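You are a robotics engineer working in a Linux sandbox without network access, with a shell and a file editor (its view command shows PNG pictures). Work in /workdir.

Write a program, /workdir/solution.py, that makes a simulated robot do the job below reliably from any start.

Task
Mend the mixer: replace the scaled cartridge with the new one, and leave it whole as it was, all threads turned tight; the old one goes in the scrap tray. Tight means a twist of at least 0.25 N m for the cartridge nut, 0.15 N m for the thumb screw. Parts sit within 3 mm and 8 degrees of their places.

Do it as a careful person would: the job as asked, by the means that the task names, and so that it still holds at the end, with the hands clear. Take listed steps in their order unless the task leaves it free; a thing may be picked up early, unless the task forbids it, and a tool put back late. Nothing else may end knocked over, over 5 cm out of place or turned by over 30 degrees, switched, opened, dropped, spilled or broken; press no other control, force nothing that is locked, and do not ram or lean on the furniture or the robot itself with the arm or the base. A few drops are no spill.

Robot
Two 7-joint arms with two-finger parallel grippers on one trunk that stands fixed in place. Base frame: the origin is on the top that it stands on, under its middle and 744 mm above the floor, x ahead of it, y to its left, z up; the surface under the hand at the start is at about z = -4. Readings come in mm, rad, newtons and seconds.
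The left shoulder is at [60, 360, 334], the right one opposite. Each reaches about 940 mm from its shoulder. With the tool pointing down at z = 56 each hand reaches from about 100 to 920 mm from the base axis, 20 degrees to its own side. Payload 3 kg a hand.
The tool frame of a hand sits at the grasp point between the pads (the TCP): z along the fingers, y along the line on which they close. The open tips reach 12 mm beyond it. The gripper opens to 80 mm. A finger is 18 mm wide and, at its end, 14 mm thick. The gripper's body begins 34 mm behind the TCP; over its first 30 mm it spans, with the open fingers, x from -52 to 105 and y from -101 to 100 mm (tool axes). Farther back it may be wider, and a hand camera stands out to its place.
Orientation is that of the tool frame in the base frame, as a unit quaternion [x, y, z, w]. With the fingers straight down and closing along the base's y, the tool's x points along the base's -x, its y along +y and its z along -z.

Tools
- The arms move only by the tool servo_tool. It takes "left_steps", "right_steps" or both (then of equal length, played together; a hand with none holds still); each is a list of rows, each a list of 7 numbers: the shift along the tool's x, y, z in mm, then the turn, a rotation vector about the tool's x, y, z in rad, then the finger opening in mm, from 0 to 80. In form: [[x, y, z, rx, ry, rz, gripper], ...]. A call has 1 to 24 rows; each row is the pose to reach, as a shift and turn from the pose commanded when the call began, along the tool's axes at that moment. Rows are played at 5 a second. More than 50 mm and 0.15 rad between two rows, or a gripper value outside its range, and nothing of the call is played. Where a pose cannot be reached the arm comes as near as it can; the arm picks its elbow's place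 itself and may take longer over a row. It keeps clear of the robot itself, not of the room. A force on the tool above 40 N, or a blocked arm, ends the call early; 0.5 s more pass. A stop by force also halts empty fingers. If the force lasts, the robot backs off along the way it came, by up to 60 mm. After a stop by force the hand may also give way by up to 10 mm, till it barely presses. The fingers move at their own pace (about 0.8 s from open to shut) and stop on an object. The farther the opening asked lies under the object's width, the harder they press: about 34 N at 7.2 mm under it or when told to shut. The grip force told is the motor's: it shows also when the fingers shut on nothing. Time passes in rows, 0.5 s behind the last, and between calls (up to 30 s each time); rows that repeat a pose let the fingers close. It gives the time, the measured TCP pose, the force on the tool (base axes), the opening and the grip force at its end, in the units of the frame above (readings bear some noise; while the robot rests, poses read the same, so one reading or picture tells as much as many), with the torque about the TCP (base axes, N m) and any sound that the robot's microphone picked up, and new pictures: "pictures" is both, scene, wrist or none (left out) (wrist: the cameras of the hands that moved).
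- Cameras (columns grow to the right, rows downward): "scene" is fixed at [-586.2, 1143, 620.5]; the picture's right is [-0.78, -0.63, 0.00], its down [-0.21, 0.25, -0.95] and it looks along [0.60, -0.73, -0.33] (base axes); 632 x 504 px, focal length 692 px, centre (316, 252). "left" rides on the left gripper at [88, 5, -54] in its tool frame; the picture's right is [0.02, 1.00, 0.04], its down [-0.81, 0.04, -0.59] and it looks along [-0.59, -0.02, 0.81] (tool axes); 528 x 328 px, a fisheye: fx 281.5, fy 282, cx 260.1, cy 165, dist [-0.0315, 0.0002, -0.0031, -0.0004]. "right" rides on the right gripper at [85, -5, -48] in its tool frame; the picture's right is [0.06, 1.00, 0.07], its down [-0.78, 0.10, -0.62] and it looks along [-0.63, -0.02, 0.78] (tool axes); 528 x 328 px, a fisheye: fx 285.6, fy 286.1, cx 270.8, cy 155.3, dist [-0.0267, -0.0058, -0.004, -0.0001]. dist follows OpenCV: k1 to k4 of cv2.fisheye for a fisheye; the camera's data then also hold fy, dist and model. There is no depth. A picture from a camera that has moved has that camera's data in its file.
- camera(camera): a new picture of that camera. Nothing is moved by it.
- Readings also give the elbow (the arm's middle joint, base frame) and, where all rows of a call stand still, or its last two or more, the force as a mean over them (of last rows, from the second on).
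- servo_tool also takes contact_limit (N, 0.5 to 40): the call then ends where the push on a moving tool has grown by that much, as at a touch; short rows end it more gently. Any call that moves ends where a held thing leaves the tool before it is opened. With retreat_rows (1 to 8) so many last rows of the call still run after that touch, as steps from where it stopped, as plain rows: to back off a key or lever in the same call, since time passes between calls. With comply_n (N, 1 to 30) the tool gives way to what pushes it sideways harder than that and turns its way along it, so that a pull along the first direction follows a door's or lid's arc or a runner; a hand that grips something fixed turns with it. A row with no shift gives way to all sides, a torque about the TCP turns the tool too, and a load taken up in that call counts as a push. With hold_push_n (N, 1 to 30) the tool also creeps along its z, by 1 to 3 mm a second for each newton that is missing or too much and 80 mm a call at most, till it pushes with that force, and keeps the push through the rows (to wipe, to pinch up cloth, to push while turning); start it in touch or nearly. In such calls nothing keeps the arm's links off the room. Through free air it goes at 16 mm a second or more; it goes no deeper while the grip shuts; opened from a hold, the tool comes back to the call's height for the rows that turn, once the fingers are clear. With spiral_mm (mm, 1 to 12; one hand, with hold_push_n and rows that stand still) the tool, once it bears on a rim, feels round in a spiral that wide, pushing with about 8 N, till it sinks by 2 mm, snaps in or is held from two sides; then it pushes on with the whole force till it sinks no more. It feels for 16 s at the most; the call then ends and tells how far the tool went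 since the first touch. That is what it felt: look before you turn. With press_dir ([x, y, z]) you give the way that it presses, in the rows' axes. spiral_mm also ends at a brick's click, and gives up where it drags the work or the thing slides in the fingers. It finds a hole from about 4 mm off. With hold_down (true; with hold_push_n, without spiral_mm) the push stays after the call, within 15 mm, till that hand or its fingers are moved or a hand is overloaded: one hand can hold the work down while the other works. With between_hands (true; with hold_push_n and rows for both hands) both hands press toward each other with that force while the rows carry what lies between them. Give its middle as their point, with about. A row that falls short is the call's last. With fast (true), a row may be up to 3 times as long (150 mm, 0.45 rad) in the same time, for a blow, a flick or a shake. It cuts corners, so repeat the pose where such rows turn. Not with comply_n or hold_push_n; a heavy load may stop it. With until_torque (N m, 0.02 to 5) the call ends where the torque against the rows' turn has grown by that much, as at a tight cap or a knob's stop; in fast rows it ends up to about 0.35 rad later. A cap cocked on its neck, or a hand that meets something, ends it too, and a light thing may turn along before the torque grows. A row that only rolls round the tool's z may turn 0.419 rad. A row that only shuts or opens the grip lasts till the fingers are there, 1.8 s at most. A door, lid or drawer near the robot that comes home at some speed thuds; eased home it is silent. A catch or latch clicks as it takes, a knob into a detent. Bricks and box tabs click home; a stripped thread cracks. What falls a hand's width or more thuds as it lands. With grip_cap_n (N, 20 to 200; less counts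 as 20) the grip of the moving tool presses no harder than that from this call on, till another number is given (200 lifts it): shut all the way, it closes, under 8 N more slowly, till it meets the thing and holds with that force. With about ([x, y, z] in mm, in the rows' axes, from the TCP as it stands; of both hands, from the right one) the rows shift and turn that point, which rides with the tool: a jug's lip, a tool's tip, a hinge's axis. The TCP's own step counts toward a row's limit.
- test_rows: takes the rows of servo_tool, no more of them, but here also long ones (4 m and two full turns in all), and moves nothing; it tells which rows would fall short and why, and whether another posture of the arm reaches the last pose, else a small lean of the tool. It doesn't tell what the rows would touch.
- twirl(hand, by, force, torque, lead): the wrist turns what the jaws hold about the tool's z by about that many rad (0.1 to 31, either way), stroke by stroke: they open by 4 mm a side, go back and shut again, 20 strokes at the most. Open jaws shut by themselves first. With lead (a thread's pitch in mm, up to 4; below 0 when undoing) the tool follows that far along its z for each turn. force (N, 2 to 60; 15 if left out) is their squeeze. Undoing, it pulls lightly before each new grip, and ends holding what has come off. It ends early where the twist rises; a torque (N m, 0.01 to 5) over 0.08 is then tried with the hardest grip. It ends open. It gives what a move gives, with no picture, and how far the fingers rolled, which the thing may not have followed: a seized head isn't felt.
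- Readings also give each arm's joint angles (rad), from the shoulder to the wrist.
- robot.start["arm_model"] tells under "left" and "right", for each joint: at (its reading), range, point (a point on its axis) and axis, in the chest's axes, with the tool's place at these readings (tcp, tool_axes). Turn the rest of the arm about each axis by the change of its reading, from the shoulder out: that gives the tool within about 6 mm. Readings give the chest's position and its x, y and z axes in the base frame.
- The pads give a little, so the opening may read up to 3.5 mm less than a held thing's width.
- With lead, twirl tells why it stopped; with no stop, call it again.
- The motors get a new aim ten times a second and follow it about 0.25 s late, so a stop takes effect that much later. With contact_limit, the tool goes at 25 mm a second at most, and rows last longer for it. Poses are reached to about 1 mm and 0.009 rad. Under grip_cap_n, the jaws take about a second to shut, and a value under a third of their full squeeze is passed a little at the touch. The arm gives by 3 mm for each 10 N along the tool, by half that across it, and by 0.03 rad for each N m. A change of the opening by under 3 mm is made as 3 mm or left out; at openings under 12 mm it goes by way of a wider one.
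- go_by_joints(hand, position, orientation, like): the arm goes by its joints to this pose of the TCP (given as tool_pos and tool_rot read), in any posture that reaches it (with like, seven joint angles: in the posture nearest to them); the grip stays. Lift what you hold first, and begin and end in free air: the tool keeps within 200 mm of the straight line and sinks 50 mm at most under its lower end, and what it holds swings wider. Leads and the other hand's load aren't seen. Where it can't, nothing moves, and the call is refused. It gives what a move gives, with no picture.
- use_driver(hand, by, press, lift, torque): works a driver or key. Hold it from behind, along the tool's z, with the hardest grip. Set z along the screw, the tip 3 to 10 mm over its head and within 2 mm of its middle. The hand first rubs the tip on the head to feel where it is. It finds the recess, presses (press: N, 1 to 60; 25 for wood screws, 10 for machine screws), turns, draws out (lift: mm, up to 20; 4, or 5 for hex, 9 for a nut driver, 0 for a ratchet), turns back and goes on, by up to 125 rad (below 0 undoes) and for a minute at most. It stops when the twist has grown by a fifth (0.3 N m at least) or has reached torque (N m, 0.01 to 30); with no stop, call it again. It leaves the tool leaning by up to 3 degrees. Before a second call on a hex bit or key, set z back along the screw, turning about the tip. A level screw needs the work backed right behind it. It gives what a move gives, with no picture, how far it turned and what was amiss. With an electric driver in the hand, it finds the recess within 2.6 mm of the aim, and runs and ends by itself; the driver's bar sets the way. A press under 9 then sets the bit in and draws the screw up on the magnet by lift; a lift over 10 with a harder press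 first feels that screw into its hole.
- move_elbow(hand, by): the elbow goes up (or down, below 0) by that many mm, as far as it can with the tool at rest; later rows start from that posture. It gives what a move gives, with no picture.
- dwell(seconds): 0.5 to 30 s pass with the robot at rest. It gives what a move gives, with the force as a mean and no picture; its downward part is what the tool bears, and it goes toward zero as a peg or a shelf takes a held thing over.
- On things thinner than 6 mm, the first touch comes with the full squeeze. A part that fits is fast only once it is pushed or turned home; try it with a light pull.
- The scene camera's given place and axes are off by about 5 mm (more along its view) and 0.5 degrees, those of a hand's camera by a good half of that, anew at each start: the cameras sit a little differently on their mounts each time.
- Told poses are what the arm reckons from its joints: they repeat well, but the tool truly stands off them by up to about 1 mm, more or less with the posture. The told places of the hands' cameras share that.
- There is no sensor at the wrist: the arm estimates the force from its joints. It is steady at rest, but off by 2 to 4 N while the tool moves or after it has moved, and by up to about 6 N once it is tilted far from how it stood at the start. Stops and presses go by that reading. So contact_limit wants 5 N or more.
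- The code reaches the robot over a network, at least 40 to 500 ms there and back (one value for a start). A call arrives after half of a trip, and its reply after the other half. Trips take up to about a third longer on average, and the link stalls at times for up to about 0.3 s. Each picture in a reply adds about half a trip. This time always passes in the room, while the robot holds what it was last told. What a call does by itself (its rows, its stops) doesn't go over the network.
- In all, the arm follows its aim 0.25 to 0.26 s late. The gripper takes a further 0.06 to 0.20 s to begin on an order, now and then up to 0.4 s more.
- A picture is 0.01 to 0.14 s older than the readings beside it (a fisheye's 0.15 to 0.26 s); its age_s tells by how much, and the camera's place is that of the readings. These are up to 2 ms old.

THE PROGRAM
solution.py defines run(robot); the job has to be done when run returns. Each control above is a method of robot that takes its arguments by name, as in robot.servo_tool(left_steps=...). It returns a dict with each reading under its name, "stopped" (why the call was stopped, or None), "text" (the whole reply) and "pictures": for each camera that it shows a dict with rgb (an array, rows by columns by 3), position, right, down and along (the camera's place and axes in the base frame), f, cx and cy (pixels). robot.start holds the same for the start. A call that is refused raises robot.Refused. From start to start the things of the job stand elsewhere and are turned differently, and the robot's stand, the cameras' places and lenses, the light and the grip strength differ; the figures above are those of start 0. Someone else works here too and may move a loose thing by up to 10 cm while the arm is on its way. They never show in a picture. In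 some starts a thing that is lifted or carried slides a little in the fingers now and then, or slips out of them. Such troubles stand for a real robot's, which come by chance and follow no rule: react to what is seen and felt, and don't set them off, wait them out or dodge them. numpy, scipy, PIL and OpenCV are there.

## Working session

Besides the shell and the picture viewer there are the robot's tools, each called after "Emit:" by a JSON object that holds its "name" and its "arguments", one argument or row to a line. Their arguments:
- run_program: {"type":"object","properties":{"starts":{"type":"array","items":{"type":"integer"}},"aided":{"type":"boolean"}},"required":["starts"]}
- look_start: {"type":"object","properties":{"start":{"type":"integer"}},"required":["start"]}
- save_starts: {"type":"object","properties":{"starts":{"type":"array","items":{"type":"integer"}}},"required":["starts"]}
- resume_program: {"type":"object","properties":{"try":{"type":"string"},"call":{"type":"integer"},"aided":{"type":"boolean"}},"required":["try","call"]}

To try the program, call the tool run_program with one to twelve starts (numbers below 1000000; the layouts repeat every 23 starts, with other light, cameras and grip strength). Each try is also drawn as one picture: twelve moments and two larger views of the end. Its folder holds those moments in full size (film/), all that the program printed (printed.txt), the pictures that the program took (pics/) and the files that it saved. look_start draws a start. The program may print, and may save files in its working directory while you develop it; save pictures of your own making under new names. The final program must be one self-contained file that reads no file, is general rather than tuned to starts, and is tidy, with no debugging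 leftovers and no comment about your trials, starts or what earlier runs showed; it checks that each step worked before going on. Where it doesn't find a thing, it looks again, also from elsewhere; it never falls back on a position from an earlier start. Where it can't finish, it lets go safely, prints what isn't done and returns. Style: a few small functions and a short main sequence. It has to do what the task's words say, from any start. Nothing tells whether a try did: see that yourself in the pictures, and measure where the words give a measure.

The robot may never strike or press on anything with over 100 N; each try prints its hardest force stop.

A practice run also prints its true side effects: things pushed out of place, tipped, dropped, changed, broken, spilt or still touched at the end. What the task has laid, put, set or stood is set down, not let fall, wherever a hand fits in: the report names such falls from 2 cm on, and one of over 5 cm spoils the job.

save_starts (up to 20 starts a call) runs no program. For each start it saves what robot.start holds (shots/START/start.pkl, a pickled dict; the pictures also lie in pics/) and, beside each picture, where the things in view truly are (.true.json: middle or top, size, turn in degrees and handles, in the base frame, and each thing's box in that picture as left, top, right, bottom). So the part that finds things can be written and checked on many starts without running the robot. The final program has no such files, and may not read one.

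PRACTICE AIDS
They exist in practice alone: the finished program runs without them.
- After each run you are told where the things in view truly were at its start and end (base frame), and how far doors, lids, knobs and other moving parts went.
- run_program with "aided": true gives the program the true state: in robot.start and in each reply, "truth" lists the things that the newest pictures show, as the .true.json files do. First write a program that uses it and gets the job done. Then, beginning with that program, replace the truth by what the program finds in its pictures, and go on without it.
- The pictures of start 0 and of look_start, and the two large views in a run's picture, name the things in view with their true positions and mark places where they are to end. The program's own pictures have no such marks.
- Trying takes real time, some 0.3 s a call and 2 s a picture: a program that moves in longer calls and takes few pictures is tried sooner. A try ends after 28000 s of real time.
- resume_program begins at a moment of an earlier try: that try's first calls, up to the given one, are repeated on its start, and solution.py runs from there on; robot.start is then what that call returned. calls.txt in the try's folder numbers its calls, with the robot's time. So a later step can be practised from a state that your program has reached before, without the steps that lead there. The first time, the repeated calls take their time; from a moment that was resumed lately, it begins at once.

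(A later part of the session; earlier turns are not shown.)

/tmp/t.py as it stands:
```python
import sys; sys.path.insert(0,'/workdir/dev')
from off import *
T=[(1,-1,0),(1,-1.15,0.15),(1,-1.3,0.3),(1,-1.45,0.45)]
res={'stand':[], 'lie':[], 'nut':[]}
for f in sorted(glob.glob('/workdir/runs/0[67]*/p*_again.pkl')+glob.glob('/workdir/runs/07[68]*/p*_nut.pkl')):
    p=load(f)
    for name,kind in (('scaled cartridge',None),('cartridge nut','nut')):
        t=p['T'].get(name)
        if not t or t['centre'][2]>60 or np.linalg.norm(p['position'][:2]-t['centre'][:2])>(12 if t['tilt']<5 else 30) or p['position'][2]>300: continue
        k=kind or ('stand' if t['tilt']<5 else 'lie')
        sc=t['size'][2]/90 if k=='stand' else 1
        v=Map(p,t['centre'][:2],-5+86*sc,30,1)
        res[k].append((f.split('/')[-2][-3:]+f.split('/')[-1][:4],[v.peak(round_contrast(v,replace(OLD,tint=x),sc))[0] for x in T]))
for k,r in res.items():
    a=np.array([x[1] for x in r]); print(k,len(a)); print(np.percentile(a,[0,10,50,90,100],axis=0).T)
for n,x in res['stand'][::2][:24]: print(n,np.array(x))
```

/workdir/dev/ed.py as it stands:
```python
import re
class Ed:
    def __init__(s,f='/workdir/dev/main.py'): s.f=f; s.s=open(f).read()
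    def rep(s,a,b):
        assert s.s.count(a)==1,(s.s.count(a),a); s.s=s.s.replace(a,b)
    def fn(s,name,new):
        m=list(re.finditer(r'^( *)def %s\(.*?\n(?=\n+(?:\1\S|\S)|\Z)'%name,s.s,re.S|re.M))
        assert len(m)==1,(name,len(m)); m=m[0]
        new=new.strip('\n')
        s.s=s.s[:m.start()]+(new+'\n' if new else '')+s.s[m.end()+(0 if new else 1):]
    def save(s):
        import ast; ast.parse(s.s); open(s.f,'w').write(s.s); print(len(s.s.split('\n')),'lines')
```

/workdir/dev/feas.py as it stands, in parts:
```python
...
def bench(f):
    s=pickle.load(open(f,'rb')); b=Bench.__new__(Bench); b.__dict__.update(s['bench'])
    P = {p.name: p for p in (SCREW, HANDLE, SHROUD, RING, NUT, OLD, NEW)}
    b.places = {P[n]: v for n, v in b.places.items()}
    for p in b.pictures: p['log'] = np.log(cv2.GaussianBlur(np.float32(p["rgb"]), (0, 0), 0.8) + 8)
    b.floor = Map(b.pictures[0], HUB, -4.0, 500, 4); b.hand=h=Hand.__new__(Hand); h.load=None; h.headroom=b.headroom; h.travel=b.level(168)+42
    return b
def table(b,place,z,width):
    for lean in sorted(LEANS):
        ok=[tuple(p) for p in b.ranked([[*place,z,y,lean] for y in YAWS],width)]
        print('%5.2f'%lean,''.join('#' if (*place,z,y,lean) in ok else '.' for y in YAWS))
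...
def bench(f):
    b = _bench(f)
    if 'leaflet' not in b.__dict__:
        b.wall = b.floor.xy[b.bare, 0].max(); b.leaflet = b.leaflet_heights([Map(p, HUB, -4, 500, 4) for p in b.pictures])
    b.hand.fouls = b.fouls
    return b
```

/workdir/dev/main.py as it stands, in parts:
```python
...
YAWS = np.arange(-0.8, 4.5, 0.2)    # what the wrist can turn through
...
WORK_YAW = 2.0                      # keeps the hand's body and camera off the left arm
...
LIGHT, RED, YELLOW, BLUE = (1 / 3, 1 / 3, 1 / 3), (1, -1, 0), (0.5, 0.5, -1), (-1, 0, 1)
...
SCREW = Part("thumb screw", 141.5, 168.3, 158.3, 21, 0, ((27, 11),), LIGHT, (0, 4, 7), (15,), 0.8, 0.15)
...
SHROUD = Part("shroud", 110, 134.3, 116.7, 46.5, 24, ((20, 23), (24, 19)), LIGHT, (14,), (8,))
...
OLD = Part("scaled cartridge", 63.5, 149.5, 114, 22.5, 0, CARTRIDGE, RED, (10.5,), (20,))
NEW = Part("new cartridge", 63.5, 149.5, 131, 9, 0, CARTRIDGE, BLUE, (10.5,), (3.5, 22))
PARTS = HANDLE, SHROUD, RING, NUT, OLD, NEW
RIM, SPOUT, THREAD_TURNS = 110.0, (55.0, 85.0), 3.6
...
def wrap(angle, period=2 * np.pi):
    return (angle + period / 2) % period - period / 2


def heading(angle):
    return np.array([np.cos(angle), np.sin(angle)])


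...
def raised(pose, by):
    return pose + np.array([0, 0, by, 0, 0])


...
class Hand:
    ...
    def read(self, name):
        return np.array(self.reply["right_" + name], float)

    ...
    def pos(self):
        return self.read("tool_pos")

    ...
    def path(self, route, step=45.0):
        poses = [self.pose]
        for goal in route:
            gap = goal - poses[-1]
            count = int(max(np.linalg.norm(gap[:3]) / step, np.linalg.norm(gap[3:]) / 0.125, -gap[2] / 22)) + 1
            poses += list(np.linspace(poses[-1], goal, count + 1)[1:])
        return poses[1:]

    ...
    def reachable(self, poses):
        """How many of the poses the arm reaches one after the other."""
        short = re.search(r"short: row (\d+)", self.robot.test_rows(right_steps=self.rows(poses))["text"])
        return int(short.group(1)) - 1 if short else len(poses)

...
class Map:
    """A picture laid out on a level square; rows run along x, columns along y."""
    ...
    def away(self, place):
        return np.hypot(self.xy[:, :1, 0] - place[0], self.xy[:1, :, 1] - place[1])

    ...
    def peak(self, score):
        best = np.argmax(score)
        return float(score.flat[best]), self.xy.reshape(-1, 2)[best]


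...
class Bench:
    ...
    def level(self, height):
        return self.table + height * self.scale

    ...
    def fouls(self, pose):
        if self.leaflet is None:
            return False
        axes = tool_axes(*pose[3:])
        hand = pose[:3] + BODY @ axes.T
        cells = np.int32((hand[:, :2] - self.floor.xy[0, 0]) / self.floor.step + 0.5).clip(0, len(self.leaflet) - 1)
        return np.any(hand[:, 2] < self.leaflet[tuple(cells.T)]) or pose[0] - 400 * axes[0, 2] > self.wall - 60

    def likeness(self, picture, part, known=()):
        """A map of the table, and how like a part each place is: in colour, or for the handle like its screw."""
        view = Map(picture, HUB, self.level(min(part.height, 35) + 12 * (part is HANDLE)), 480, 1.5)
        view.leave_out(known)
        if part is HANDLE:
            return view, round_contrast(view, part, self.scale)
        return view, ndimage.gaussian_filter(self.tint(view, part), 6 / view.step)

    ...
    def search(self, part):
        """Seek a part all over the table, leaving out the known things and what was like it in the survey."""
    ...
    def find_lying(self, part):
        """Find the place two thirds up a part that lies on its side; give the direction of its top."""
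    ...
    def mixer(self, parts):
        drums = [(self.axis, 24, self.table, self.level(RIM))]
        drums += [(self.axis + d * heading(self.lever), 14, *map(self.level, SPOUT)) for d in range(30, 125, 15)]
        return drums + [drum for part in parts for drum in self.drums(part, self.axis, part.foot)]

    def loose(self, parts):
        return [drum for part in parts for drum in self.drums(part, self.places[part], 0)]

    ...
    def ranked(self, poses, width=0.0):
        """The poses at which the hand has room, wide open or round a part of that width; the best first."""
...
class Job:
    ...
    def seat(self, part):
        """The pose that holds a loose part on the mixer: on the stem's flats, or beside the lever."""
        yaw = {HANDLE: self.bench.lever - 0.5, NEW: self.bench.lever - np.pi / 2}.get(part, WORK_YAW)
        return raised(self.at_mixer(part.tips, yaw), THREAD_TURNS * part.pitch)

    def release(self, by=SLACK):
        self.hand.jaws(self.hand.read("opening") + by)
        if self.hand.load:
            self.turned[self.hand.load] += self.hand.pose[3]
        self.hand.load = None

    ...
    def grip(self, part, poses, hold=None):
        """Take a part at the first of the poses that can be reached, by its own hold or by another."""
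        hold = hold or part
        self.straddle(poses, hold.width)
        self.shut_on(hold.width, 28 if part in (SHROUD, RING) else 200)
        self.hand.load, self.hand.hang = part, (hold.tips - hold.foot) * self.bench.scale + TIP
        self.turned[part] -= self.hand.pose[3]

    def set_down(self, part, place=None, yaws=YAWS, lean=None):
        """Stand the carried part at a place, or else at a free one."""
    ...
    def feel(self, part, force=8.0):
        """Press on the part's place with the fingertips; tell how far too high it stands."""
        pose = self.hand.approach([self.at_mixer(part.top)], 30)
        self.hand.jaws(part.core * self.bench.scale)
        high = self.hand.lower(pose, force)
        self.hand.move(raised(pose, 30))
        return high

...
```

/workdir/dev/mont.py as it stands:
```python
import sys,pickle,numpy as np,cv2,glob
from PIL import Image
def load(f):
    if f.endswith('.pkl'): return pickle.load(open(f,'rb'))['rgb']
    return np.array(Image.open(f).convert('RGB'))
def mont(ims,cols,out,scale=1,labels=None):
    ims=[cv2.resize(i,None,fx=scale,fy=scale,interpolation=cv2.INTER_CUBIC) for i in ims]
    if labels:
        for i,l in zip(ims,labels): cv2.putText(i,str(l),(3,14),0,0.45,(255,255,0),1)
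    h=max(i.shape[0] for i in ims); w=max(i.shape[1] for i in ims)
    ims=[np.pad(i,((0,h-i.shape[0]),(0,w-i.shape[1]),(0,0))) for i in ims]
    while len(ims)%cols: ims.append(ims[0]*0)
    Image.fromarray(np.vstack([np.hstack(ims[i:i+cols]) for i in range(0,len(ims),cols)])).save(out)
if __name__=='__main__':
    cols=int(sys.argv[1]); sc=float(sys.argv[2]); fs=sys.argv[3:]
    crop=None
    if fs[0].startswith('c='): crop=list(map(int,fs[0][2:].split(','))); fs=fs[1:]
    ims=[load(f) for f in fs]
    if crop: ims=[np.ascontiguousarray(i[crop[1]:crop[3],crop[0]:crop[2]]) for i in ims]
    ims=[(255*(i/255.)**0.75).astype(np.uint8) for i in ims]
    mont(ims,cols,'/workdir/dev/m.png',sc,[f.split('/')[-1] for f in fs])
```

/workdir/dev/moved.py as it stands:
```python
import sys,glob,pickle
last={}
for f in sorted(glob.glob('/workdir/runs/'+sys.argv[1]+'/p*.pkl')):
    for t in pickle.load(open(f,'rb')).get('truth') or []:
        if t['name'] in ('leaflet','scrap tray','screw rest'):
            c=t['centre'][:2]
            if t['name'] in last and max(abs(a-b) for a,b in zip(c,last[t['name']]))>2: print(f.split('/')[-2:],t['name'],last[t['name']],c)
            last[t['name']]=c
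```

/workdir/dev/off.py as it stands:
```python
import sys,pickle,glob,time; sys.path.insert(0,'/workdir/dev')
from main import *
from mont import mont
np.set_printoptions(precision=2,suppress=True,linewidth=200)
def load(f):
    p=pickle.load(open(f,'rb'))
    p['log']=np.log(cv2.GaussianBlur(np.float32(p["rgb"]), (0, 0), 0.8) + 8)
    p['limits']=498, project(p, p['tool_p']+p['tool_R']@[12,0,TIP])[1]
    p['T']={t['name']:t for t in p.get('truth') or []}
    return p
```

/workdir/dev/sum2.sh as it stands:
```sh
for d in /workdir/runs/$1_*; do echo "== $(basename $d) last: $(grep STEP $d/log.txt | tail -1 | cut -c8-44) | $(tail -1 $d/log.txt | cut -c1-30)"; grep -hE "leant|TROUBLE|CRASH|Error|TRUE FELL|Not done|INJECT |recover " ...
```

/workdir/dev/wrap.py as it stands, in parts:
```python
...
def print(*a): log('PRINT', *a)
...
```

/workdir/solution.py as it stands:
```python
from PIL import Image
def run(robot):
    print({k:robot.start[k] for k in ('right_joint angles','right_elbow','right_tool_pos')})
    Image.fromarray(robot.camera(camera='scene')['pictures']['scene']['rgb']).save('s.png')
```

```bash
cd /workdir/dev && cp main.py main_v12.py && python3 - <<'E'
from ed import Ed
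e=Ed()
e.rep('''LIGHT, RED, YELLOW, BLUE = (1 / 3, 1 / 3, 1 / 3), (1, -1, 0), (0.5, 0.5, -1), (-1, 0, 1)''',
'''LIGHT, RED, BROWN, YELLOW, BLUE = (1 / 3, 1 / 3, 1 / 3), (1, -1, 0), (2, -2.6, 0.6), (0.5, 0.5, -1), (-1, 0, 1)''')
e.rep("CARTRIDGE, RED, (10.5,)","CARTRIDGE, BROWN, (10.5,)")
e.rep('''        """Raise the elbow again if tilting the hand has swung it out toward the wall."""''',
'''        """Raise the elbow again if tilting the hand has swung it toward the wall or the mast."""''')
e.rep("if elbow @ [y, -x] > 70 * np.hypot(x, y):","if not -110 < elbow @ [y, -x] / np.hypot(x, y) < 70:")
e.rep("for up in (0, 60, 120) for y in","for up in (0, 60, 120, 180) for y in")
e.rep("if gap > room else np.inf)","if gap > room and not self.fouls(pose) else np.inf)")
e.rep('''    def fouls(self, pose):
''','''    def fouls(self, pose):
        """Whether the hand would meet the leaflet, or the wrist the wall behind the table."""
''')
e.rep("[(way, 0.8), (way + np.pi, -0.42)])","[(way, 0.8), (way + np.pi, 0.8 - swing_by)])")
e.rep('''        roomy = bench.ranked([[*place + back * heading(to), z, to, 0.8] for to in YAWS], 2 * part.radius + 5)
        self.set_down(part, place, [WORK_YAW + wrap(yaw + pose[3] - way - WORK_YAW) for pose in roomy[:7]])
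''','''        roomy = bench.ranked([[*place + back * heading(to), z, to, 0.8] for to in YAWS], 2 * part.radius + 5)
        roomy = [pose for pose in roomy[:10] if hand.reachable([np.array(pose)])]
        self.set_down(part, place, [WORK_YAW + wrap(yaw + pose[3] - way - WORK_YAW) for pose in roomy[:5]])
''')
e.fn('press_home','''
    def press_home(self, part):
        """Press a part down on the mixer and tell how far too high it stays; one that is stuck is taken off."""
        high = self.feel(part) - THREAD_TURNS * part.pitch
        if high > -2 and part in (SHROUD, OLD, NEW):
            high = self.feel(part, 30)
        if high > 3.5:
            perch = min(high, (OLD.top - part.foot) * self.bench.scale)
            hold = OLD if part is NEW else part
            self.grip(part, [raised(self.seat(hold), perch)], hold)
            self.set_down(part)
        return high
''')
e.save()
E
cat lying2.py; grep -h "feel ->" ../runs/0[4-7]*/log.txt | awk '$4<-1.5{printf "%s ",$4}'
```

```text
925 lines
exec(open('/tmp/l.py').read().split("if __name__")[0])
for d,b,p,part,t in cases(sys.argv[1]):
    way=b.find_lying(part); waist=b.places[part]; j=Job.__new__(Job); j.bench=b
    ok=lambda ps:sum(not b.fouls(np.array(p)) for p in ps)
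    hold=OLD if part in (OLD,NEW) else part
    out=[ok(j.lying_grips(part,hold.width,[(way,.8),(way+np.pi,-.42)]))]
    holds = [(3, way, 2 * part.radius), (3, way + np.pi / 2, part.height)]
    if part in (OLD, NEW): holds = [(32, way, 2 * part.radius), (6, way, OLD.width), (48, way, 2 * part.radius), (-4, way, OLD.width)]
    for back,yaw,width in holds:
        b.places[part]=waist-back*b.scale*heading(way); out.append(ok(j.lying_grips(part, width, [(yaw + by, lean) for by in (0, np.pi) for lean in LEANS])))
    print(d[-3:],part.name[:6],waist.round(),'%.1f'%way,out)
-12.78 -12.44 -4.11 -12.06 -12.63 -13.01 -12.98 -12.58 -9.09 -13.64 -13.44 -12.45 -1.83 -1.91 -15.02 -8.48 -14.97 -14.67 -7.91 -8.61 -1.88 -2.28 -13.42 -9.96 -15.04 -8.24 -8.54 -15.26 -8.57 -9.01 -8.63 -8.24 -7.65 -8.10 -8.55 -9.00 -8.52 -7.82 -8.32 -8.59 -15.08 -8.89 -8.47 -8.10 -15.27 -8.56 -8.44 -4.24 -8.30 -19.59 -4.21 -4.11 -4.31 -15.15 -8.26 -4.27 -8.63 -4.07 -8.85 -8.56 -8.10 -8.81 -15.00 -15.40 -8.79 -4.02 -15.38 -14.58 -14.22 -14.32 -14.88 -15.08 -5.15 -14.81 -15.41 -7.78 -14.81 -15.11 -4.51 -16.95 -15.25 -4.10 -8.11 -15.10 -8.81 -4.43 -8.43 -3.30 -14.67 -4.42 -14.34 -14.38 -8.16 -14.47 -14.47 -8.20 -4.70 -8.49 -14.49 -3.23 -14.73 -15.23 -8.70 -5.23 -15.37 -15.07 -5.23 -7.95 -3.90 -14.45 -15.65 -4.45 -14.91 -3.18 -8.28 -14.76 -15.16 -8.78 -14.58 -15.18 -3.83 -8.53 -15.07 
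```

```bash
cd /workdir/dev && python3 - <<'E'
from ed import Ed
e=Ed()
e.fn('press_home','''
    def press_home(self, part):
        """Press a part down on the mixer and tell whether it is there; one that stays too high is taken off."""
        high = self.feel(part)
        if high > -2.5 and part in (SHROUD, OLD, NEW):
            high = self.feel(part, 30)
        proud = min(high - THREAD_TURNS * part.pitch, (OLD.top - part.foot) * self.bench.scale)
        if proud > 3.5:
            hold = OLD if part is NEW else part
            self.grip(part, [raised(self.seat(hold), proud)], hold)
            self.set_down(part)
        return high > -2.5 and proud <= 3.5
''')
e.rep('''        if abs(self.press_home(part)) > 3.5:
''','''        if not self.press_home(part):
''')
e.fn('recover','''
    def recover(self, part):
        """After trouble, set down what the hand carries; else let go, and find out where the part is."""
        hand, places, place = self.hand, self.bench.places, self.hand.pos[:2]
        if hand.load and abs(hand.read("opening") - hand.held) < 3:
            return self.set_down(part)
        places.pop(hand.load, None)
        self.release(25)
        if part is SCREW or part in places:
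            return
        replaced = part is OLD and NEW not in places
        if (replaced or not self.press_home(part)) and part not in places:
            places[part] = place
            self.bench.search(part)
''')
e.save()
E
cat /tmp/l.py | head -40; cat lying.py | head -30
```

```text
926 lines
import sys,re; sys.path.insert(0,'/workdir/dev')
from off import *
from feas import bench
P={p.name:p for p in PARTS}
def cases(pat):
  for d in sorted(glob.glob('/workdir/runs/'+pat)):
    seen=set()
    for f in sorted(glob.glob(d+'/search*.st')):
        m=re.search(r'search(\d+)_(.*)\.st',f); n=int(m[1]); part=P[m[2].replace('-',' ')]
        fs=glob.glob(d+'/p%03d_again.pkl'%(n+8))
        if part in seen or not fs: continue
        p=load(fs[0]); t=next((t for k,t in p['T'].items() if part.name in k),None)
        if not t or t['tilt']<30: continue
        seen.add(part); b=bench(f); p['position']=p['position']+p['tool_R']@p['mount_error']
        b.look=lambda *a,p=p:p; b.places[part]=p['position'][:2]
        yield d,b,p,part,t
if __name__=='__main__':
  ims=[];L=[]
  for d,b,p,part,t in cases(sys.argv[1]):
    way=b.find_lying(part); c=b.places[part]
    v=Map(p,c,b.level(18),120,1); im=(255*((np.exp(v.colour)-8).clip(0,255)/255)**.7).astype(np.uint8).copy()
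    for at,r,_,_ in b.obstacles(): cv2.circle(im,tuple(int(x) for x in (at-c)[::-1]+120),int(r),(0,255,0),1)
    cv2.arrowedLine(im,(120,120),tuple(int(120+40*x) for x in heading(way)[::-1]),(255,0,0),1)
    ims.append(im); L.append(d[-3:]+' %d %d %.1f'%(*c,way))
  mont(ims,6,'/workdir/dev/m.png',0.9,L)
import sys,re; sys.path.insert(0,'/workdir/dev')
from off import *
from feas import bench
P={p.name:p for p in PARTS}
def cases(pat):
  for d in sorted(glob.glob('/workdir/runs/'+pat)):
    seen=set()
    for f in sorted(glob.glob(d+'/search*.st')):
        m=re.search(r'search(\d+)_(.*)\.st',f); n=int(m[1]); part=P[m[2].replace('-',' ')]
        fs=glob.glob(d+'/p%03d_again.pkl'%(n+8))
        if part in seen or not fs: continue
        p=load(fs[0]); t=next((t for k,t in p['T'].items() if part.name in k),None)
        if not t or t['tilt']<30: continue
        seen.add(part); b=bench(f); p['position']=p['position']+p['tool_R']@p['mount_error']
        b.look=lambda *a,p=p:p; b.places[part]=p['position'][:2]
        yield d,b,p,part,t
if __name__=='__main__':
  ims=[];L=[]
  for d,b,p,part,t in cases(sys.argv[1]):
    way=b.find_lying(part); c=b.places[part]
    v=Map(p,c,b.level(18),120,1); im=(255*((np.exp(v.colour)-8).clip(0,255)/255)**.7).astype(np.uint8).copy()
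    for at,r,_,_ in b.obstacles(): cv2.circle(im,tuple(int(x) for x in (at-c)[::-1]+120),int(r),(0,255,0),1)
    cv2.arrowedLine(im,(120,120),tuple(int(120+40*x) for x in heading(way)[::-1]),(255,0,0),1)
    ims.append(im); L.append(d[-3:]+' %d %d %.1f'%(*c,way))
  mont(ims,6,'/workdir/dev/m.png',0.9,L)
```

```bash
cd /workdir/dev && cat > srch.py <<'E'
import sys,re; sys.path.insert(0,'/workdir/dev')
from off import *
from feas import bench
ims=[];L=[]
for d in sorted(glob.glob('/workdir/runs/0[67]*')):
    for f in sorted(glob.glob(d+'/search*_scaled*.st'))[:1]:
        n=int(re.search(r'search(\d+)_',f)[1]); b=bench(f)
        ps=[load(glob.glob(d+'/p%03d_*.pkl'%(n+k))[0]) for k in range(1,5)]
        for p in ps: p['position']=p['position']+p['tool_R']@p['mount_error']
        t=next((p['T']['scaled cartridge'] for p in ps if 'scaled cartridge' in p['T']),None)
        it=iter(ps); b.look=lambda *a:next(it); b.spots=[(0,0)]*4
        try: b.search(OLD); r=b.places[OLD]
        except Trouble as e: r=None
        print(d[-12:],r,t and t['centre'],t and t['tilt'])
        fs=glob.glob(d+'/p%03d_again.pkl'%(n+8))
        if t and t['tilt']>30 and r is not None and fs:
            p=load(fs[0]); p['position']=p['position']+p['tool_R']@p['mount_error']; b.look=lambda *a:p
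            way=b.find_lying(OLD); c=b.places[OLD]
            v=Map(p,c,b.level(18),80,1); im=(255*((np.exp(v.colour)-8).clip(0,255)/255)**.7).astype(np.uint8).copy()
            cv2.arrowedLine(im,(80,80),tuple(int(80+30*x) for x in heading(way)[::-1]),(255,0,0),1); ims.append(im); L.append(d[-3:])
mont(ims,6,'/workdir/dev/m.png',1,L)
E
python3 srch.py
```

```text
074_start313 [115.5 -29.5] [106.0, -28.0, 35.0] 0
074_start314 [253.5 -46. ] [271.0, -46.0, 10.0] 90
074_start315 [136.5 -47.5] [137.0, -54.0, 10.0] 90
074_start316 [237.  -47.5] [253.0, -53.0, 8.0] 90
074_start317 [253.5  45.5] [273.0, 50.0, 7.0] 90
074_start318 [60.  42.5] [44.0, 47.0, 11.0] 90
074_start319 [364.5  17. ] [256.0, 150.0, 15.0] 90
074_start320 [114.   30.5] [88.0, 24.0, 10.0] 90
074_start329 [174.  -47.5] [151.0, -32.0, 13.0] 90
078_start314 [90.  5.] [70.0, -10.0, 10.0] 90
078_start315 [160.5  24.5] [165.0, 33.0, 48.0] 0
078_start318 [111.   39.5] [105.0, 15.0, 12.0] 90
078_start320 [114.  23.] [87.0, 26.0, 10.0] 90
078_start321 [139.5  75.5] [130.0, 75.0, 17.0] 90
078_start322 [159.   27.5] [158.0, 27.0, 38.0] 0
```

View /workdir/dev/m.png

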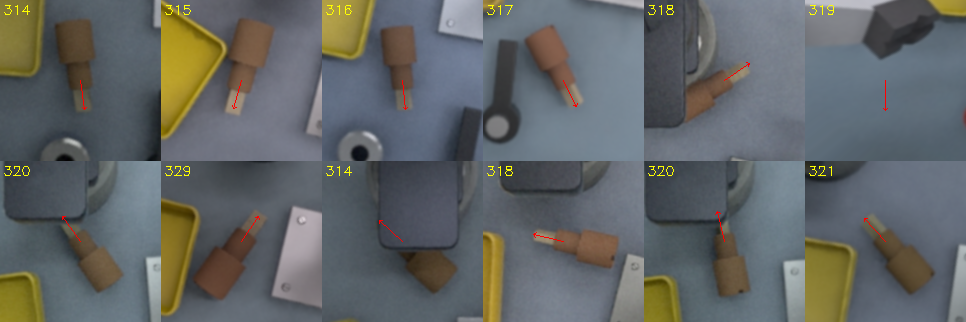

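```bash
cd /workdir/dev && grep -E "INJECT |FELL" ../runs/074_start319/log.txt | head -6 | cut -c1-140; cat > /tmp/s.py <<'E'
import sys,re; sys.path.insert(0,'/workdir/dev')
from off import *
from feas import bench
d='/workdir/runs/074_start319'; f=sorted(glob.glob(d+'/search*_scaled*.st'))[0]
n=int(re.search(r'search(\d+)_',f)[1]); b=bench(f); print({k.name:v for k,v in b.places.items()})
ps=[load(glob.glob(d+'/p%03d_*.pkl'%(n+k))[0]) for k in range(1,5)]
for p in ps: p['position']=p['position']+p['tool_R']@p['mount_error']
print({k:v['centre'] for p in ps for k,v in p['T'].items()})
for part in (OLD,replace(OLD,tint=RED)):
  known=b.mixer(PARTS)+b.loose(set(b.places)-{OLD})
  for p,before in zip(ps,b.pictures):
    v,s=b.likeness(p,part,known); s-=ndimage.maximum_filter(b.likeness(before, part)[1], 7).clip(0); print(v.peak(s), v.peak(s*(v.away([256,150])<40)))
E
python3 /tmp/s.py
```

```text
  460     INJECT cartridge nut row 13 of 20 at [327.0 96.0 67.8]
  517     FELL found [298.5 41.0]
  517     TRUE FELL cartridge nut [310.0, 41.0, 7.0] yaw 40.0 tilt 180 [-2.0, 16.0]
  540     INJECT scaled cartridge row 8 of 17 at [160.0 109.9 163.9]
  607     FELL found [255.0 153.5]
  607     TRUE FELL scaled cartridge [256.0, 150.0, 15.0] yaw 131.0 tilt 90 [-9.0, 39.0]
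{'new cartridge': array([244.5, 287. ]), 'handle': array([340., 128.]), 'shroud': array([392., 216.]), 'limiter ring': array([340.,  24.]), 'cartridge nut': array([298.5,  41. ]), 'scaled cartridge': array([166.9,  69.2])}Traceback (most recent call last):
  File "/tmp/s.py", line 8, in <module>
    print({k:v['centre'] for p in ps for k,v in p['T'].items()})
             ~^^^^^^^^^^
KeyError: 'centre'
```

```bash
cd /workdir/dev && sed -i "s/v\['centre'\] for p/v.get('centre') for p/" /tmp/s.py && python3 /tmp/s.py | tail -9 | cut -c1-420
```

```text
{'new cartridge': [244.0, 287.0, 40.0], 'limiter ring': [354.0, 15.0, 2.0], 'mixer handle': [310.0, 125.0, 7.0], 'cartridge nut': [310.0, 41.0, 7.0], 'tap shroud': [392.0, 216.0, 9.0], 'thumb screw': [343.0, 129.0, 16.0], 'scaled cartridge': [256.0, 150.0, 15.0], 'scrap': None, 'scrap tray': [190.0, -47.0, 13.0]}
(0.47739723598019235, array([364.5,  17. ])) (0.4434644605666256, array([262.5, 152. ]))
(0.4375015249216897, array([262.5, 146. ])) (0.4375015249216897, array([262.5, 146. ]))
(0.4350423229015684, array([252. , 144.5])) (0.4350423229015684, array([252. , 144.5]))
(0.44842929608025606, array([255. , 153.5])) (0.44842929608025606, array([255. , 153.5]))
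(0.31630180405369873, array([262.5, 152. ])) (0.31630180405369873, array([262.5, 152. ]))
(0.3153118048461534, array([264., 146.])) (0.3153118048461534, array([264., 146.]))
(0.31663376062062126, array([252. , 144.5])) (0.31663376062062126, array([252. , 144.5]))
(0.31987009534140765, array([255. , 153.5])) (0.31987009534140765, array([255. , 153.5]))
```

```bash
cd /workdir/dev && sed -i 's/(2, -2.6, 0.6)/(3, -3.9, 0.9)/' main.py && python3 srch.py | cut -c1-70 && sed -i 's/^T=.*/T=[BROWN]/' /tmp/t.py && python3 /tmp/t.py | head -6; cd ..; cat dev/main.py dev/wrap.py > solution.py && echo "def tell(*a): pass" >> solution.py
```

```text
074_start313 [115.5 -29.5] [106.0, -28.0, 35.0] 0
074_start314 [253.5 -46. ] [271.0, -46.0, 10.0] 90
074_start315 [136.5 -47.5] [137.0, -54.0, 10.0] 90
074_start316 [237.  -47.5] [253.0, -53.0, 8.0] 90
074_start317 [264.  50.] [273.0, 50.0, 7.0] 90
074_start318 [60.  42.5] [44.0, 47.0, 11.0] 90
074_start319 [255.  153.5] [256.0, 150.0, 15.0] 90
074_start320 [114.   30.5] [88.0, 24.0, 10.0] 90
074_start329 [177.  -38.5] [151.0, -32.0, 13.0] 90
078_start314 [90.  5.] [70.0, -10.0, 10.0] 90
078_start315 [160.5  24.5] [165.0, 33.0, 48.0] 0
078_start318 [111.   39.5] [105.0, 15.0, 12.0] 90
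078_start320 [114.  23.] [87.0, 26.0, 10.0] 90
078_start321 [139.5  75.5] [130.0, 75.0, 17.0] 90
078_start322 [159.   27.5] [158.0, 27.0, 38.0] 0
stand 18
[[0.3  0.39 0.46 0.63 1.17]]
lie 290
[[ 0. -0. -0.  0.  0.]]
nut 324
[[ 0.    0.   -0.   -0.    0.09]]
```

Emit:
{"name": "run_program", "arguments": {
  "starts": [400,401,402,403,404,405,406,407,408,409,410,411],
  "aided": true
}}

```text
start 400: the program ran to its end; ended at 1001 s after 652 calls; force stops 0; side effects: none; picture: runs/080_start400/film.png
truly, at the start (base frame, mm): new cartridge middle [149.0, 230.0, 36.0], turned -137.0 degrees; mixer handle middle [141.0, 92.0, 131.0], turned -90.0 degrees; tap shroud middle [173.0, 92.0, 110.0], turned -90.0 degrees; thumb screw middle [173.0, 92.0, 142.0], turned 39.0 degrees; scrap top [203.0, -118.0, -1.0], turned -103.0 degrees; leaflet middle [420.0, 367.0, 117.0], turned -109.0 degrees; screw rest middle [207.0, 318.0, 19.0], turned 164.0 degrees
truly, at the end (base frame, mm): mixer handle middle [141.0, 93.0, 133.0], turned -91.0 degrees; tap shroud middle [173.0, 92.0, 112.0], turned -91.0 degrees; thumb screw middle [173.0, 92.0, 141.0], turned -55.0 degrees; scaled cartridge middle [201.0, -121.0, 39.0], turned -10.0 degrees; scrap tray middle [203.0, -118.0, 10.0], turned -103.0 degrees

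start 401: the program ran to its end; ended at 944 s after 572 calls; force stops 0; side effects: none; picture: runs/080_start401/film.png
truly, at the start (base frame, mm): new cartridge middle [172.0, 165.0, 41.0], turned 127.0 degrees; mixer handle middle [156.0, -1.0, 146.0], turned -91.0 degrees; tap shroud middle [191.0, -2.0, 123.0], turned -91.0 degrees; thumb screw middle [191.0, -2.0, 158.0], turned -139.0 degrees; scrap top [227.0, -224.0, 0.0], turned -105.0 degrees; leaflet middle [532.0, 179.0, 121.0], turned -87.0 degrees
truly, at the end (base frame, mm): new cartridge middle [191.0, -2.0, 107.0], turned 90.0 degrees; mixer handle middle [156.0, -1.0, 148.0], turned -90.0 degrees; tap shroud middle [191.0, -2.0, 124.0], turned -92.0 degrees; thumb screw middle [191.0, -2.0, 157.0], turned 17.0 degrees; scaled cartridge middle [229.0, -223.0, 44.0], turned -79.0 degrees; scrap top [227.0, -224.0, 0.0], turned -105.0 degrees; scrap tray middle [227.0, -224.0, 10.0], turned -105.0 degrees

start 402: the program ran to its end; ended at 980 s after 684 calls; force stops 0; side effects: none; picture: runs/080_start402/film.png
truly, at the start (base frame, mm): new cartridge middle [338.0, 270.0, 33.0], turned -133.0 degrees; mixer handle middle [116.0, 191.0, 132.0], turned -84.0 degrees; tap shroud middle [149.0, 194.0, 110.0], turned -84.0 degrees; thumb screw middle [149.0, 194.0, 143.0], turned -149.0 degrees; scrap top [207.0, -19.0, -5.0], turned -103.0 degrees; leaflet middle [387.0, 569.0, 135.0], turned -79.0 degrees
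truly, at the end (base frame, mm): new cartridge middle [149.0, 195.0, 95.0], turned 96.0 degrees; mixer handle middle [116.0, 191.0, 133.0], turned -84.0 degrees; tap shroud middle [149.0, 194.0, 111.0], turned -78.0 degrees; thumb screw middle [149.0, 194.0, 142.0], turned -13.0 degrees; scaled cartridge middle [207.0, -19.0, 37.0], turned 8.0 degrees; scrap top [207.0, -19.0, -5.0], turned -103.0 degrees; scrap tray middle [207.0, -19.0, 5.0], turned -103.0 degrees

start 403: the program ran to its end; ended at 1056 s after 597 calls; force stops 0; side effects: none; picture: runs/080_start403/film.png
truly, at the start (base frame, mm): new cartridge middle [315.0, 112.0, 41.0], turned -82.0 degrees; mixer handle middle [168.0, 124.0, 152.0], turned -104.0 degrees; tap shroud middle [203.0, 116.0, 126.0], turned -104.0 degrees; thumb screw middle [203.0, 116.0, 161.0], turned -104.0 degrees; scrap top [168.0, -102.0, -1.0], turned -105.0 degrees; leaflet middle [531.0, 282.0, 132.0], turned -100.0 degrees; screw rest middle [326.0, 451.0, 22.0], turned -122.0 degrees
truly, at the end (base frame, mm): new cartridge middle [203.0, 116.0, 110.0], turned -104.0 degrees; mixer handle middle [167.0, 125.0, 152.0], turned -104.0 degrees; tap shroud middle [203.0, 116.0, 127.0], turned -103.0 degrees; thumb screw middle [203.0, 116.0, 161.0], turned 91.0 degrees; scaled cartridge middle [168.0, -105.0, 45.0], turned -23.0 degrees; scrap top [168.0, -102.0, -1.0], turned -105.0 degrees; scrap tray middle [168.0, -102.0, 10.0], turned -105.0 degrees

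start 404: the program ran to its end; ended at 783 s after 523 calls; force stops 0; side effects: none; picture: runs/080_start404/film.png
truly, at the start (base frame, mm): new cartridge middle [132.0, 188.0, 37.0], turned 134.0 degrees; mixer handle middle [144.0, -2.0, 134.0], turned -96.0 degrees; tap shroud middle [176.0, -5.0, 112.0], turned -96.0 degrees; thumb screw middle [176.0, -5.0, 144.0], turned 103.0 degrees; scrap top [183.0, -233.0, 0.0], turned -105.0 degrees; leaflet middle [461.0, 360.0, 130.0], turned -90.0 degrees
truly, at the end (base frame, mm): mixer handle middle [144.0, -1.0, 135.0], turned -96.0 degrees; tap shroud middle [176.0, -5.0, 112.0], turned -96.0 degrees; thumb screw middle [176.0, -5.0, 143.0], turned 2.0 degrees; scaled cartridge middle [183.0, -228.0, 41.0], turned -61.0 degrees; scrap tray middle [183.0, -233.0, 11.0], turned -105.0 degrees

start 405: the program ran to its end; ended at 1106 s after 658 calls; force stops 2, the hardest at 49 N; side effects: none; picture: runs/080_start405/film.png
truly, at the start (base frame, mm): new cartridge middle [84.0, 172.0, 35.0], turned -12.0 degrees; mixer handle middle [105.0, 117.0, 130.0], turned -104.0 degrees; tap shroud middle [135.0, 109.0, 109.0], turned -104.0 degrees; thumb screw middle [135.0, 109.0, 140.0], turned -162.0 degrees; scrap top [89.0, -146.0, -1.0], turned -104.0 degrees; leaflet middle [421.0, 411.0, 129.0], turned -111.0 degrees; screw rest middle [206.0, 385.0, 4.0], turned -94.0 degrees
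truly, at the end (base frame, mm): new cartridge middle [136.0, 110.0, 95.0], turned -104.0 degrees; mixer handle middle [105.0, 117.0, 131.0], turned -104.0 degrees; tap shroud middle [135.0, 109.0, 110.0], turned -103.0 degrees; thumb screw middle [135.0, 109.0, 139.0], turned 62.0 degrees; scaled cartridge middle [89.0, -145.0, 39.0], turned -1.0 degrees; scrap tray middle [89.0, -146.0, 11.0], turned -104.0 degrees

start 406: the program ran to its end; ended at 896 s after 598 calls; force stops 0; side effects: none; picture: runs/080_start406/film.png
truly, at the start (base frame, mm): new cartridge middle [236.0, 287.0, 37.0], turned -3.0 degrees; mixer handle middle [152.0, 108.0, 144.0], turned -92.0 degrees; tap shroud middle [187.0, 107.0, 120.0], turned -92.0 degrees; thumb screw middle [187.0, 107.0, 156.0], turned -86.0 degrees; scrap top [209.0, -114.0, -5.0], turned -79.0 degrees; leaflet middle [472.0, 389.0, 127.0], turned -104.0 degrees
truly, at the end (base frame, mm): new cartridge middle [187.0, 107.0, 104.0], turned -92.0 degrees; mixer handle middle [151.0, 109.0, 145.0], turned -92.0 degrees; tap shroud middle [187.0, 107.0, 121.0], turned -92.0 degrees; thumb screw middle [187.0, 107.0, 155.0], turned 60.0 degrees; scaled cartridge middle [211.0, -114.0, 41.0], turned 1.0 degrees; scrap top [209.0, -114.0, -5.0], turned -79.0 degrees; scrap tray middle [209.0, -114.0, 6.0], turned -79.0 degrees

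start 407: the program ran to its end; ended at 1052 s after 727 calls; force stops 0; side effects: none; picture: runs/080_start407/film.png
truly, at the start (base frame, mm): new cartridge middle [96.0, 155.0, 37.0], turned 40.0 degrees; mixer handle middle [142.0, 102.0, 146.0], turned -104.0 degrees; tap shroud middle [177.0, 93.0, 122.0], turned -104.0 degrees; thumb screw middle [177.0, 93.0, 159.0], turned -84.0 degrees; scrap top [126.0, -152.0, -5.0], turned -124.0 degrees; leaflet middle [524.0, 403.0, 121.0], turned -108.0 degrees
truly, at the end (base frame, mm): new cartridge middle [178.0, 94.0, 106.0], turned 75.0 degrees; limiter ring middle [325.0, -59.0, -4.0], turned -97.0 degrees; mixer handle middle [336.0, 62.0, 2.0], turned -105.0 degrees; cartridge nut middle [177.0, 93.0, 111.0], turned -76.0 degrees; tap shroud middle [329.0, -59.0, 4.0], turned -53.0 degrees; thumb screw middle [371.0, 53.0, 11.0], turned 12.0 degrees; scaled cartridge middle [126.0, -154.0, 41.0], turned -13.0 degrees; scrap top [126.0, -152.0, -5.0], turned -124.0 degrees; screw rest middle [217.0, 347.0, 2.0], turned -65.0 degrees

start 408: the program ran to its end; ended at 944 s after 585 calls; force stops 0; side effects: none; picture: runs/080_start408/film.png
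truly, at the start (base frame, mm): new cartridge middle [96.0, 170.0, 32.0], turned -23.0 degrees; mixer handle middle [155.0, 62.0, 128.0], turned -101.0 degrees; tap shroud middle [186.0, 57.0, 106.0], turned -101.0 degrees; thumb screw middle [186.0, 57.0, 138.0], turned 66.0 degrees; scrap top [173.0, -145.0, -5.0], turned -103.0 degrees; leaflet middle [507.0, 351.0, 129.0], turned -102.0 degrees; screw rest middle [282.0, 376.0, 15.0], turned -174.0 degrees
truly, at the end (base frame, mm): new cartridge middle [187.0, 57.0, 92.0], turned -101.0 degrees; mixer handle middle [155.0, 63.0, 129.0], turned -101.0 degrees; tap shroud middle [187.0, 57.0, 108.0], turned -100.0 degrees; thumb screw middle [186.0, 57.0, 137.0], turned 59.0 degrees; scaled cartridge middle [174.0, -144.0, 36.0], turned -20.0 degrees; scrap top [173.0, -145.0, -5.0], turned -103.0 degrees; scrap tray middle [173.0, -145.0, 6.0], turned -103.0 degrees

start 409: the program ran to its end; ended at 927 s after 831 calls; force stops 0; side effects: none; picture: runs/080_start409/film.png
truly, at the start (base frame, mm): new cartridge middle [287.0, 307.0, 32.0], turned 17.0 degrees; mixer handle middle [136.0, 147.0, 131.0], turned -100.0 degrees; tap shroud middle [168.0, 141.0, 108.0], turned -100.0 degrees; thumb screw middle [168.0, 141.0, 140.0], turned 60.0 degrees; scrap top [162.0, -74.0, -6.0], turned -85.0 degrees; leaflet middle [517.0, 324.0, 127.0], turned -94.0 degrees; screw rest middle [246.0, 452.0, 0.0], turned -149.0 degrees
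truly, at the end (base frame, mm): new cartridge middle [168.0, 142.0, 94.0], turned -101.0 degrees; limiter ring middle [168.0, 142.0, 112.0], turned -100.0 degrees; mixer handle middle [293.0, -2.0, 0.0], turned -100.0 degrees; cartridge nut middle [168.0, 141.0, 98.0], turned 152.0 degrees; tap shroud middle [226.0, 61.0, 2.0], turned -98.0 degrees; thumb screw middle [326.0, -8.0, 9.0], turned -93.0 degrees; scaled cartridge middle [162.0, -76.0, 36.0], turned -8.0 degrees; scrap top [162.0, -74.0, -6.0], turned -85.0 degrees; scrap tray middle [162.0, -74.0, 5.0], turned -85.0 degrees; leaflet middle [517.0, 324.0, 127.0], turned -94.0 degrees

start 410: the program ran to its end; ended at 939 s after 555 calls; force stops 0; side effects: none; picture: runs/080_start410/film.png
truly, at the start (base frame, mm): new cartridge middle [200.0, 229.0, 36.0], turned -17.0 degrees; mixer handle middle [142.0, 129.0, 132.0], turned -104.0 degrees; tap shroud middle [172.0, 121.0, 110.0], turned -104.0 degrees; thumb screw middle [172.0, 121.0, 142.0], turned 155.0 degrees; scrap top [148.0, -117.0, -1.0], turned -96.0 degrees; screw rest middle [236.0, 449.0, 5.0], turned -126.0 degrees; leaflet middle [546.0, 356.0, 135.0], turned -115.0 degrees
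truly, at the end (base frame, mm): new cartridge middle [172.0, 121.0, 96.0], turned -104.0 degrees; mixer handle middle [141.0, 129.0, 133.0], turned -105.0 degrees; tap shroud middle [172.0, 121.0, 112.0], turned -104.0 degrees; thumb screw middle [172.0, 121.0, 141.0], turned -59.0 degrees; scaled cartridge middle [150.0, -120.0, 40.0], turned -13.0 degrees; scrap tray middle [148.0, -117.0, 11.0], turned -96.0 degrees

start 411: the program ran to its end; ended at 998 s after 707 calls; force stops 0; side effects: none; picture: runs/080_start411/film.png
truly, at the start (base frame, mm): new cartridge middle [244.0, 287.0, 40.0], turned -7.0 degrees; mixer handle middle [113.0, 187.0, 139.0], turned -86.0 degrees; tap shroud middle [146.0, 190.0, 117.0], turned -86.0 degrees; thumb screw middle [146.0, 190.0, 149.0], turned -167.0 degrees; scrap top [190.0, -47.0, 2.0], turned -95.0 degrees; leaflet middle [334.0, 594.0, 123.0], turned -88.0 degrees
truly, at the end (base frame, mm): new cartridge middle [146.0, 190.0, 102.0], turned -86.0 degrees; mixer handle middle [113.0, 187.0, 140.0], turned -86.0 degrees; tap shroud middle [146.0, 190.0, 118.0], turned -86.0 degrees; thumb screw middle [146.0, 190.0, 149.0], turned 114.0 degrees; scaled cartridge middle [189.0, -49.0, 44.0], turned 6.0 degrees; scrap top [190.0, -46.0, 2.0], turned -95.0 degrees; scrap tray middle [190.0, -46.0, 13.0], turned -95.0 degrees
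```

```bash
cd /workdir/dev && cp main.py main_v13.py; W=130 N=10 bash sum2.sh 080; for d in ../runs/080_*; do python3 moved.py $(basename $d); done
```

```text
== 080_start400 last: STEP 16 scrap scaled cartridge call 6 |  1001  END
== 080_start401 last: STEP 16 scrap scaled cartridge call 5 |   944  END
 353 approach no way to reach it [300.3 19.4 330.3 2.00 -0.00] open 38.8  <cartridge nut>
 358 approach no way to reach it [300.3 19.6 330.1 2.00 -0.00] open 38.8 
== 080_start402 last: STEP 16 scrap scaled cartridge call 6 |   980  END
 215 approach SLIP [148.3 194.5 161.5 2.00 -0.00] open 28.4  <shroud>
== 080_start403 last: STEP 16 scrap scaled cartridge call 5 |  1055  END
== 080_start404 last: STEP 16 scrap scaled cartridge call 5 |   783  END
== 080_start405 last: STEP 16 scrap scaled cartridge call 6 |  1105  END
 796 shut_on the fingers did not find the part [284.6 -44.0 13.8 2.00 0.00] open 0.0  <shroud>
 852  = shroud [364.0, -15.0, 6.0] yaw -103.0 tilt 0 [-5.0, 17.0]
== 080_start406 last: STEP 16 scrap scaled cartridge call 5 |   895  END
 355 approach SLIP [194.5 34.4 185.7 2.40 -0.55] open 0.0  <scaled cartridge>
== 080_start407 last: STEP 13 withdraw limiter ring call 72 |  1052  END
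 234 approach SLIP [221.2 53.8 165.5 2.00 -0.00] open 18.5  <shroud>
 267 shut_on the fingers did not find the part [177.8 93.4 146.3 2.00 0.00] open 53.8 
 286 approach SLIP [339.1 -54.3 24.5 2.00 0.00] open 47.2  <shroud>
 331  = shroud [329.0, -59.0, 4.0] yaw -53.0 tilt 0 [-9.0, 17.0]
 347 shut_on the fingers did not find the part [177.8 93.4 135.1 2.00 0.00] open 23.1  <limiter ring>
 387 search it is not in sight [252.8 164.4 386.7 0.00 0.50] open 79.9 
 1052 PRINT Not done: refit limiter ring, refit shroud, refit handle, tighten thumb screw, scrap scaled cartridge
== 080_start408 last: STEP 16 scrap scaled cartridge call 5 |   944  END
== 080_start409 last: STEP 14 withdraw shroud call 829 |   927  END
 258 approach SLIP [239.2 42.3 42.6 2.00 -0.00] open 17.3  <shroud>
 301  = shroud [226.0, 61.0, 2.0] yaw -98.0 tilt 0 [-10.0, 13.0]
 731 shut_on the fingers did not find the part [348.6 -107.8 3.56 2.00 0.00] open 0.0  <limiter ring>
 775  = limiter ring [402.0, -111.0, -5.0] yaw -101.0 tilt 0 [-10.0, -1.0]
 869 approach no way to reach it [300.2 19.5 330.4 2.00 -0.00] open 79.9 row 10, 11, 12, 13, 14, 15, 16, 17, 18, 19, 20 (row 10: t <shroud>
 882 approach no way to reach it [300.1 19.7 330.2 2.00 -0.00] open 79.9 row 10, 11, 12, 13, 14, 15, 16, 17, 18, 19, 20 (row 10: t <shroud>
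 927 PRINT Not done: refit shroud, refit handle, tighten thumb screw, scrap scaled cartridge
== 080_start410 last: STEP 16 scrap scaled cartridge call 5 |   939  END
== 080_start411 last: STEP 16 scrap scaled cartridge call 7 |   998  END
 470 approach SLIP [295.2 12.9 118.0 2.12 0.00] open 0.0  <new cartridge>
 506  = new cartridge [314.0, -11.0, 40.0] yaw -46.0 tilt 0 [-2.0, 82.0]
```

```bash
cd /workdir/runs && f(){ sed -n "$2" 080_start$1/log.txt | grep -v -E "PRINT|bar_angle|ELBOW" | sed 's/  */ /g' | cut -c1-${4:-120} | head -${3:-30}; echo; }; f 407 '/STEP 4/,/STEP 6/p' 30 150; f 409 '/STEP 13/,$p' 12 260; f 401 '/STEP 7/,/STEP 8/p' 14 200; ls 080_start407/film
```

```text
 221 STEP 4 take_off shroud call 148
 234 STOP stopped in row 10 (right hand): the held thing left the tool; the commanded pose is now the measured one
 234 NOTE ['heard: pop']
 234 TROUBLE in approach the held thing left the tool [221.2 53.8 165.5 2.00 -0.00] open 18.5 call 155 
 234 recover shroud
 244 lower -> 16.31 
 244 feel -> 16.31 
 255 lower -> 15.41 
 256 feel -> 15.41 
 267 TROUBLE in shut_on the fingers did not find the part [177.8 93.4 146.3 2.00 0.00] open 53.8 call 176 
 286 TROUBLE in approach the held thing left the tool [339.1 -54.3 24.5 2.00 0.00] open 47.2 call 184 
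 286 recover shroud
 297 lower -> -8.29 
 298 feel -> -8.29 
 298 search shroud
 298 unwind 
 331 FELL found [319.5 -46.0]
 331 TRUE FELL shroud [329.0, -59.0, 4.0] yaw -53.0 tilt 0 [-9.0, 17.0]
 331 STEP 5 take_off limiter ring call 218
 347 TROUBLE in shut_on the fingers did not find the part [177.8 93.4 135.1 2.00 0.00] open 23.1 call 227 
 347 recover limiter ring
 357 lower -> -8.05 
 358 feel -> -8.05 
 358 search limiter ring
 387 TROUBLE in search it is not in sight [252.8 164.4 386.7 0.00 0.50] open 79.9 call 259 
 387 STEP 6 unscrew cartridge nut call 259

 818 STEP 13 refit shroud call 535
 818 find shroud, [426.0 197.0], 13.93
 833 TRUE [226.0, 61.0, 2.0] yaw -98.0 tilt 0 err None
 833 search shroud
 860 FELL found [456.0 500.0]
 860 TRUE FELL shroud [226.0, 61.0, 2.0] yaw -98.0 tilt 0 [-10.0, 13.0]
 860 find shroud, [456.0 500.0], 13.93
 860 unwind 
 869 TROUBLE in approach no way to reach it [300.2 19.5 330.4 2.00 -0.00] open 79.9 call 624 row 10, 11, 12, 13, 14, 15, 16, 17, 18, 19, 20 (row 10: the arm is stretched; short by 35.0 mm and 0.
 869 recover shroud
 876 find shroud, [456.0 500.0], 13.93
 876 unwind 

 341 STEP 7 take_off cartridge nut call 226
 349 unwind 
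 353 TROUBLE in approach no way to reach it [300.3 19.4 330.3 2.00 -0.00] open 38.8 call 233 
 353 recover cartridge nut
 353 unwind 
 358 TROUBLE in approach no way to reach it [300.3 19.6 330.1 2.00 -0.00] open 38.8 call 235 
 392 lower -> 57.00 
 394 STEP 8 scrap scaled cartridge call 244

00_0s.png
01_35s.png
02_81s.png
03_119s.png
04_168s.png
05_238s.png
06_368s.png
07_510s.png
08_636s.png
09_745s.png
10_916s.png
11_1052s.png
```

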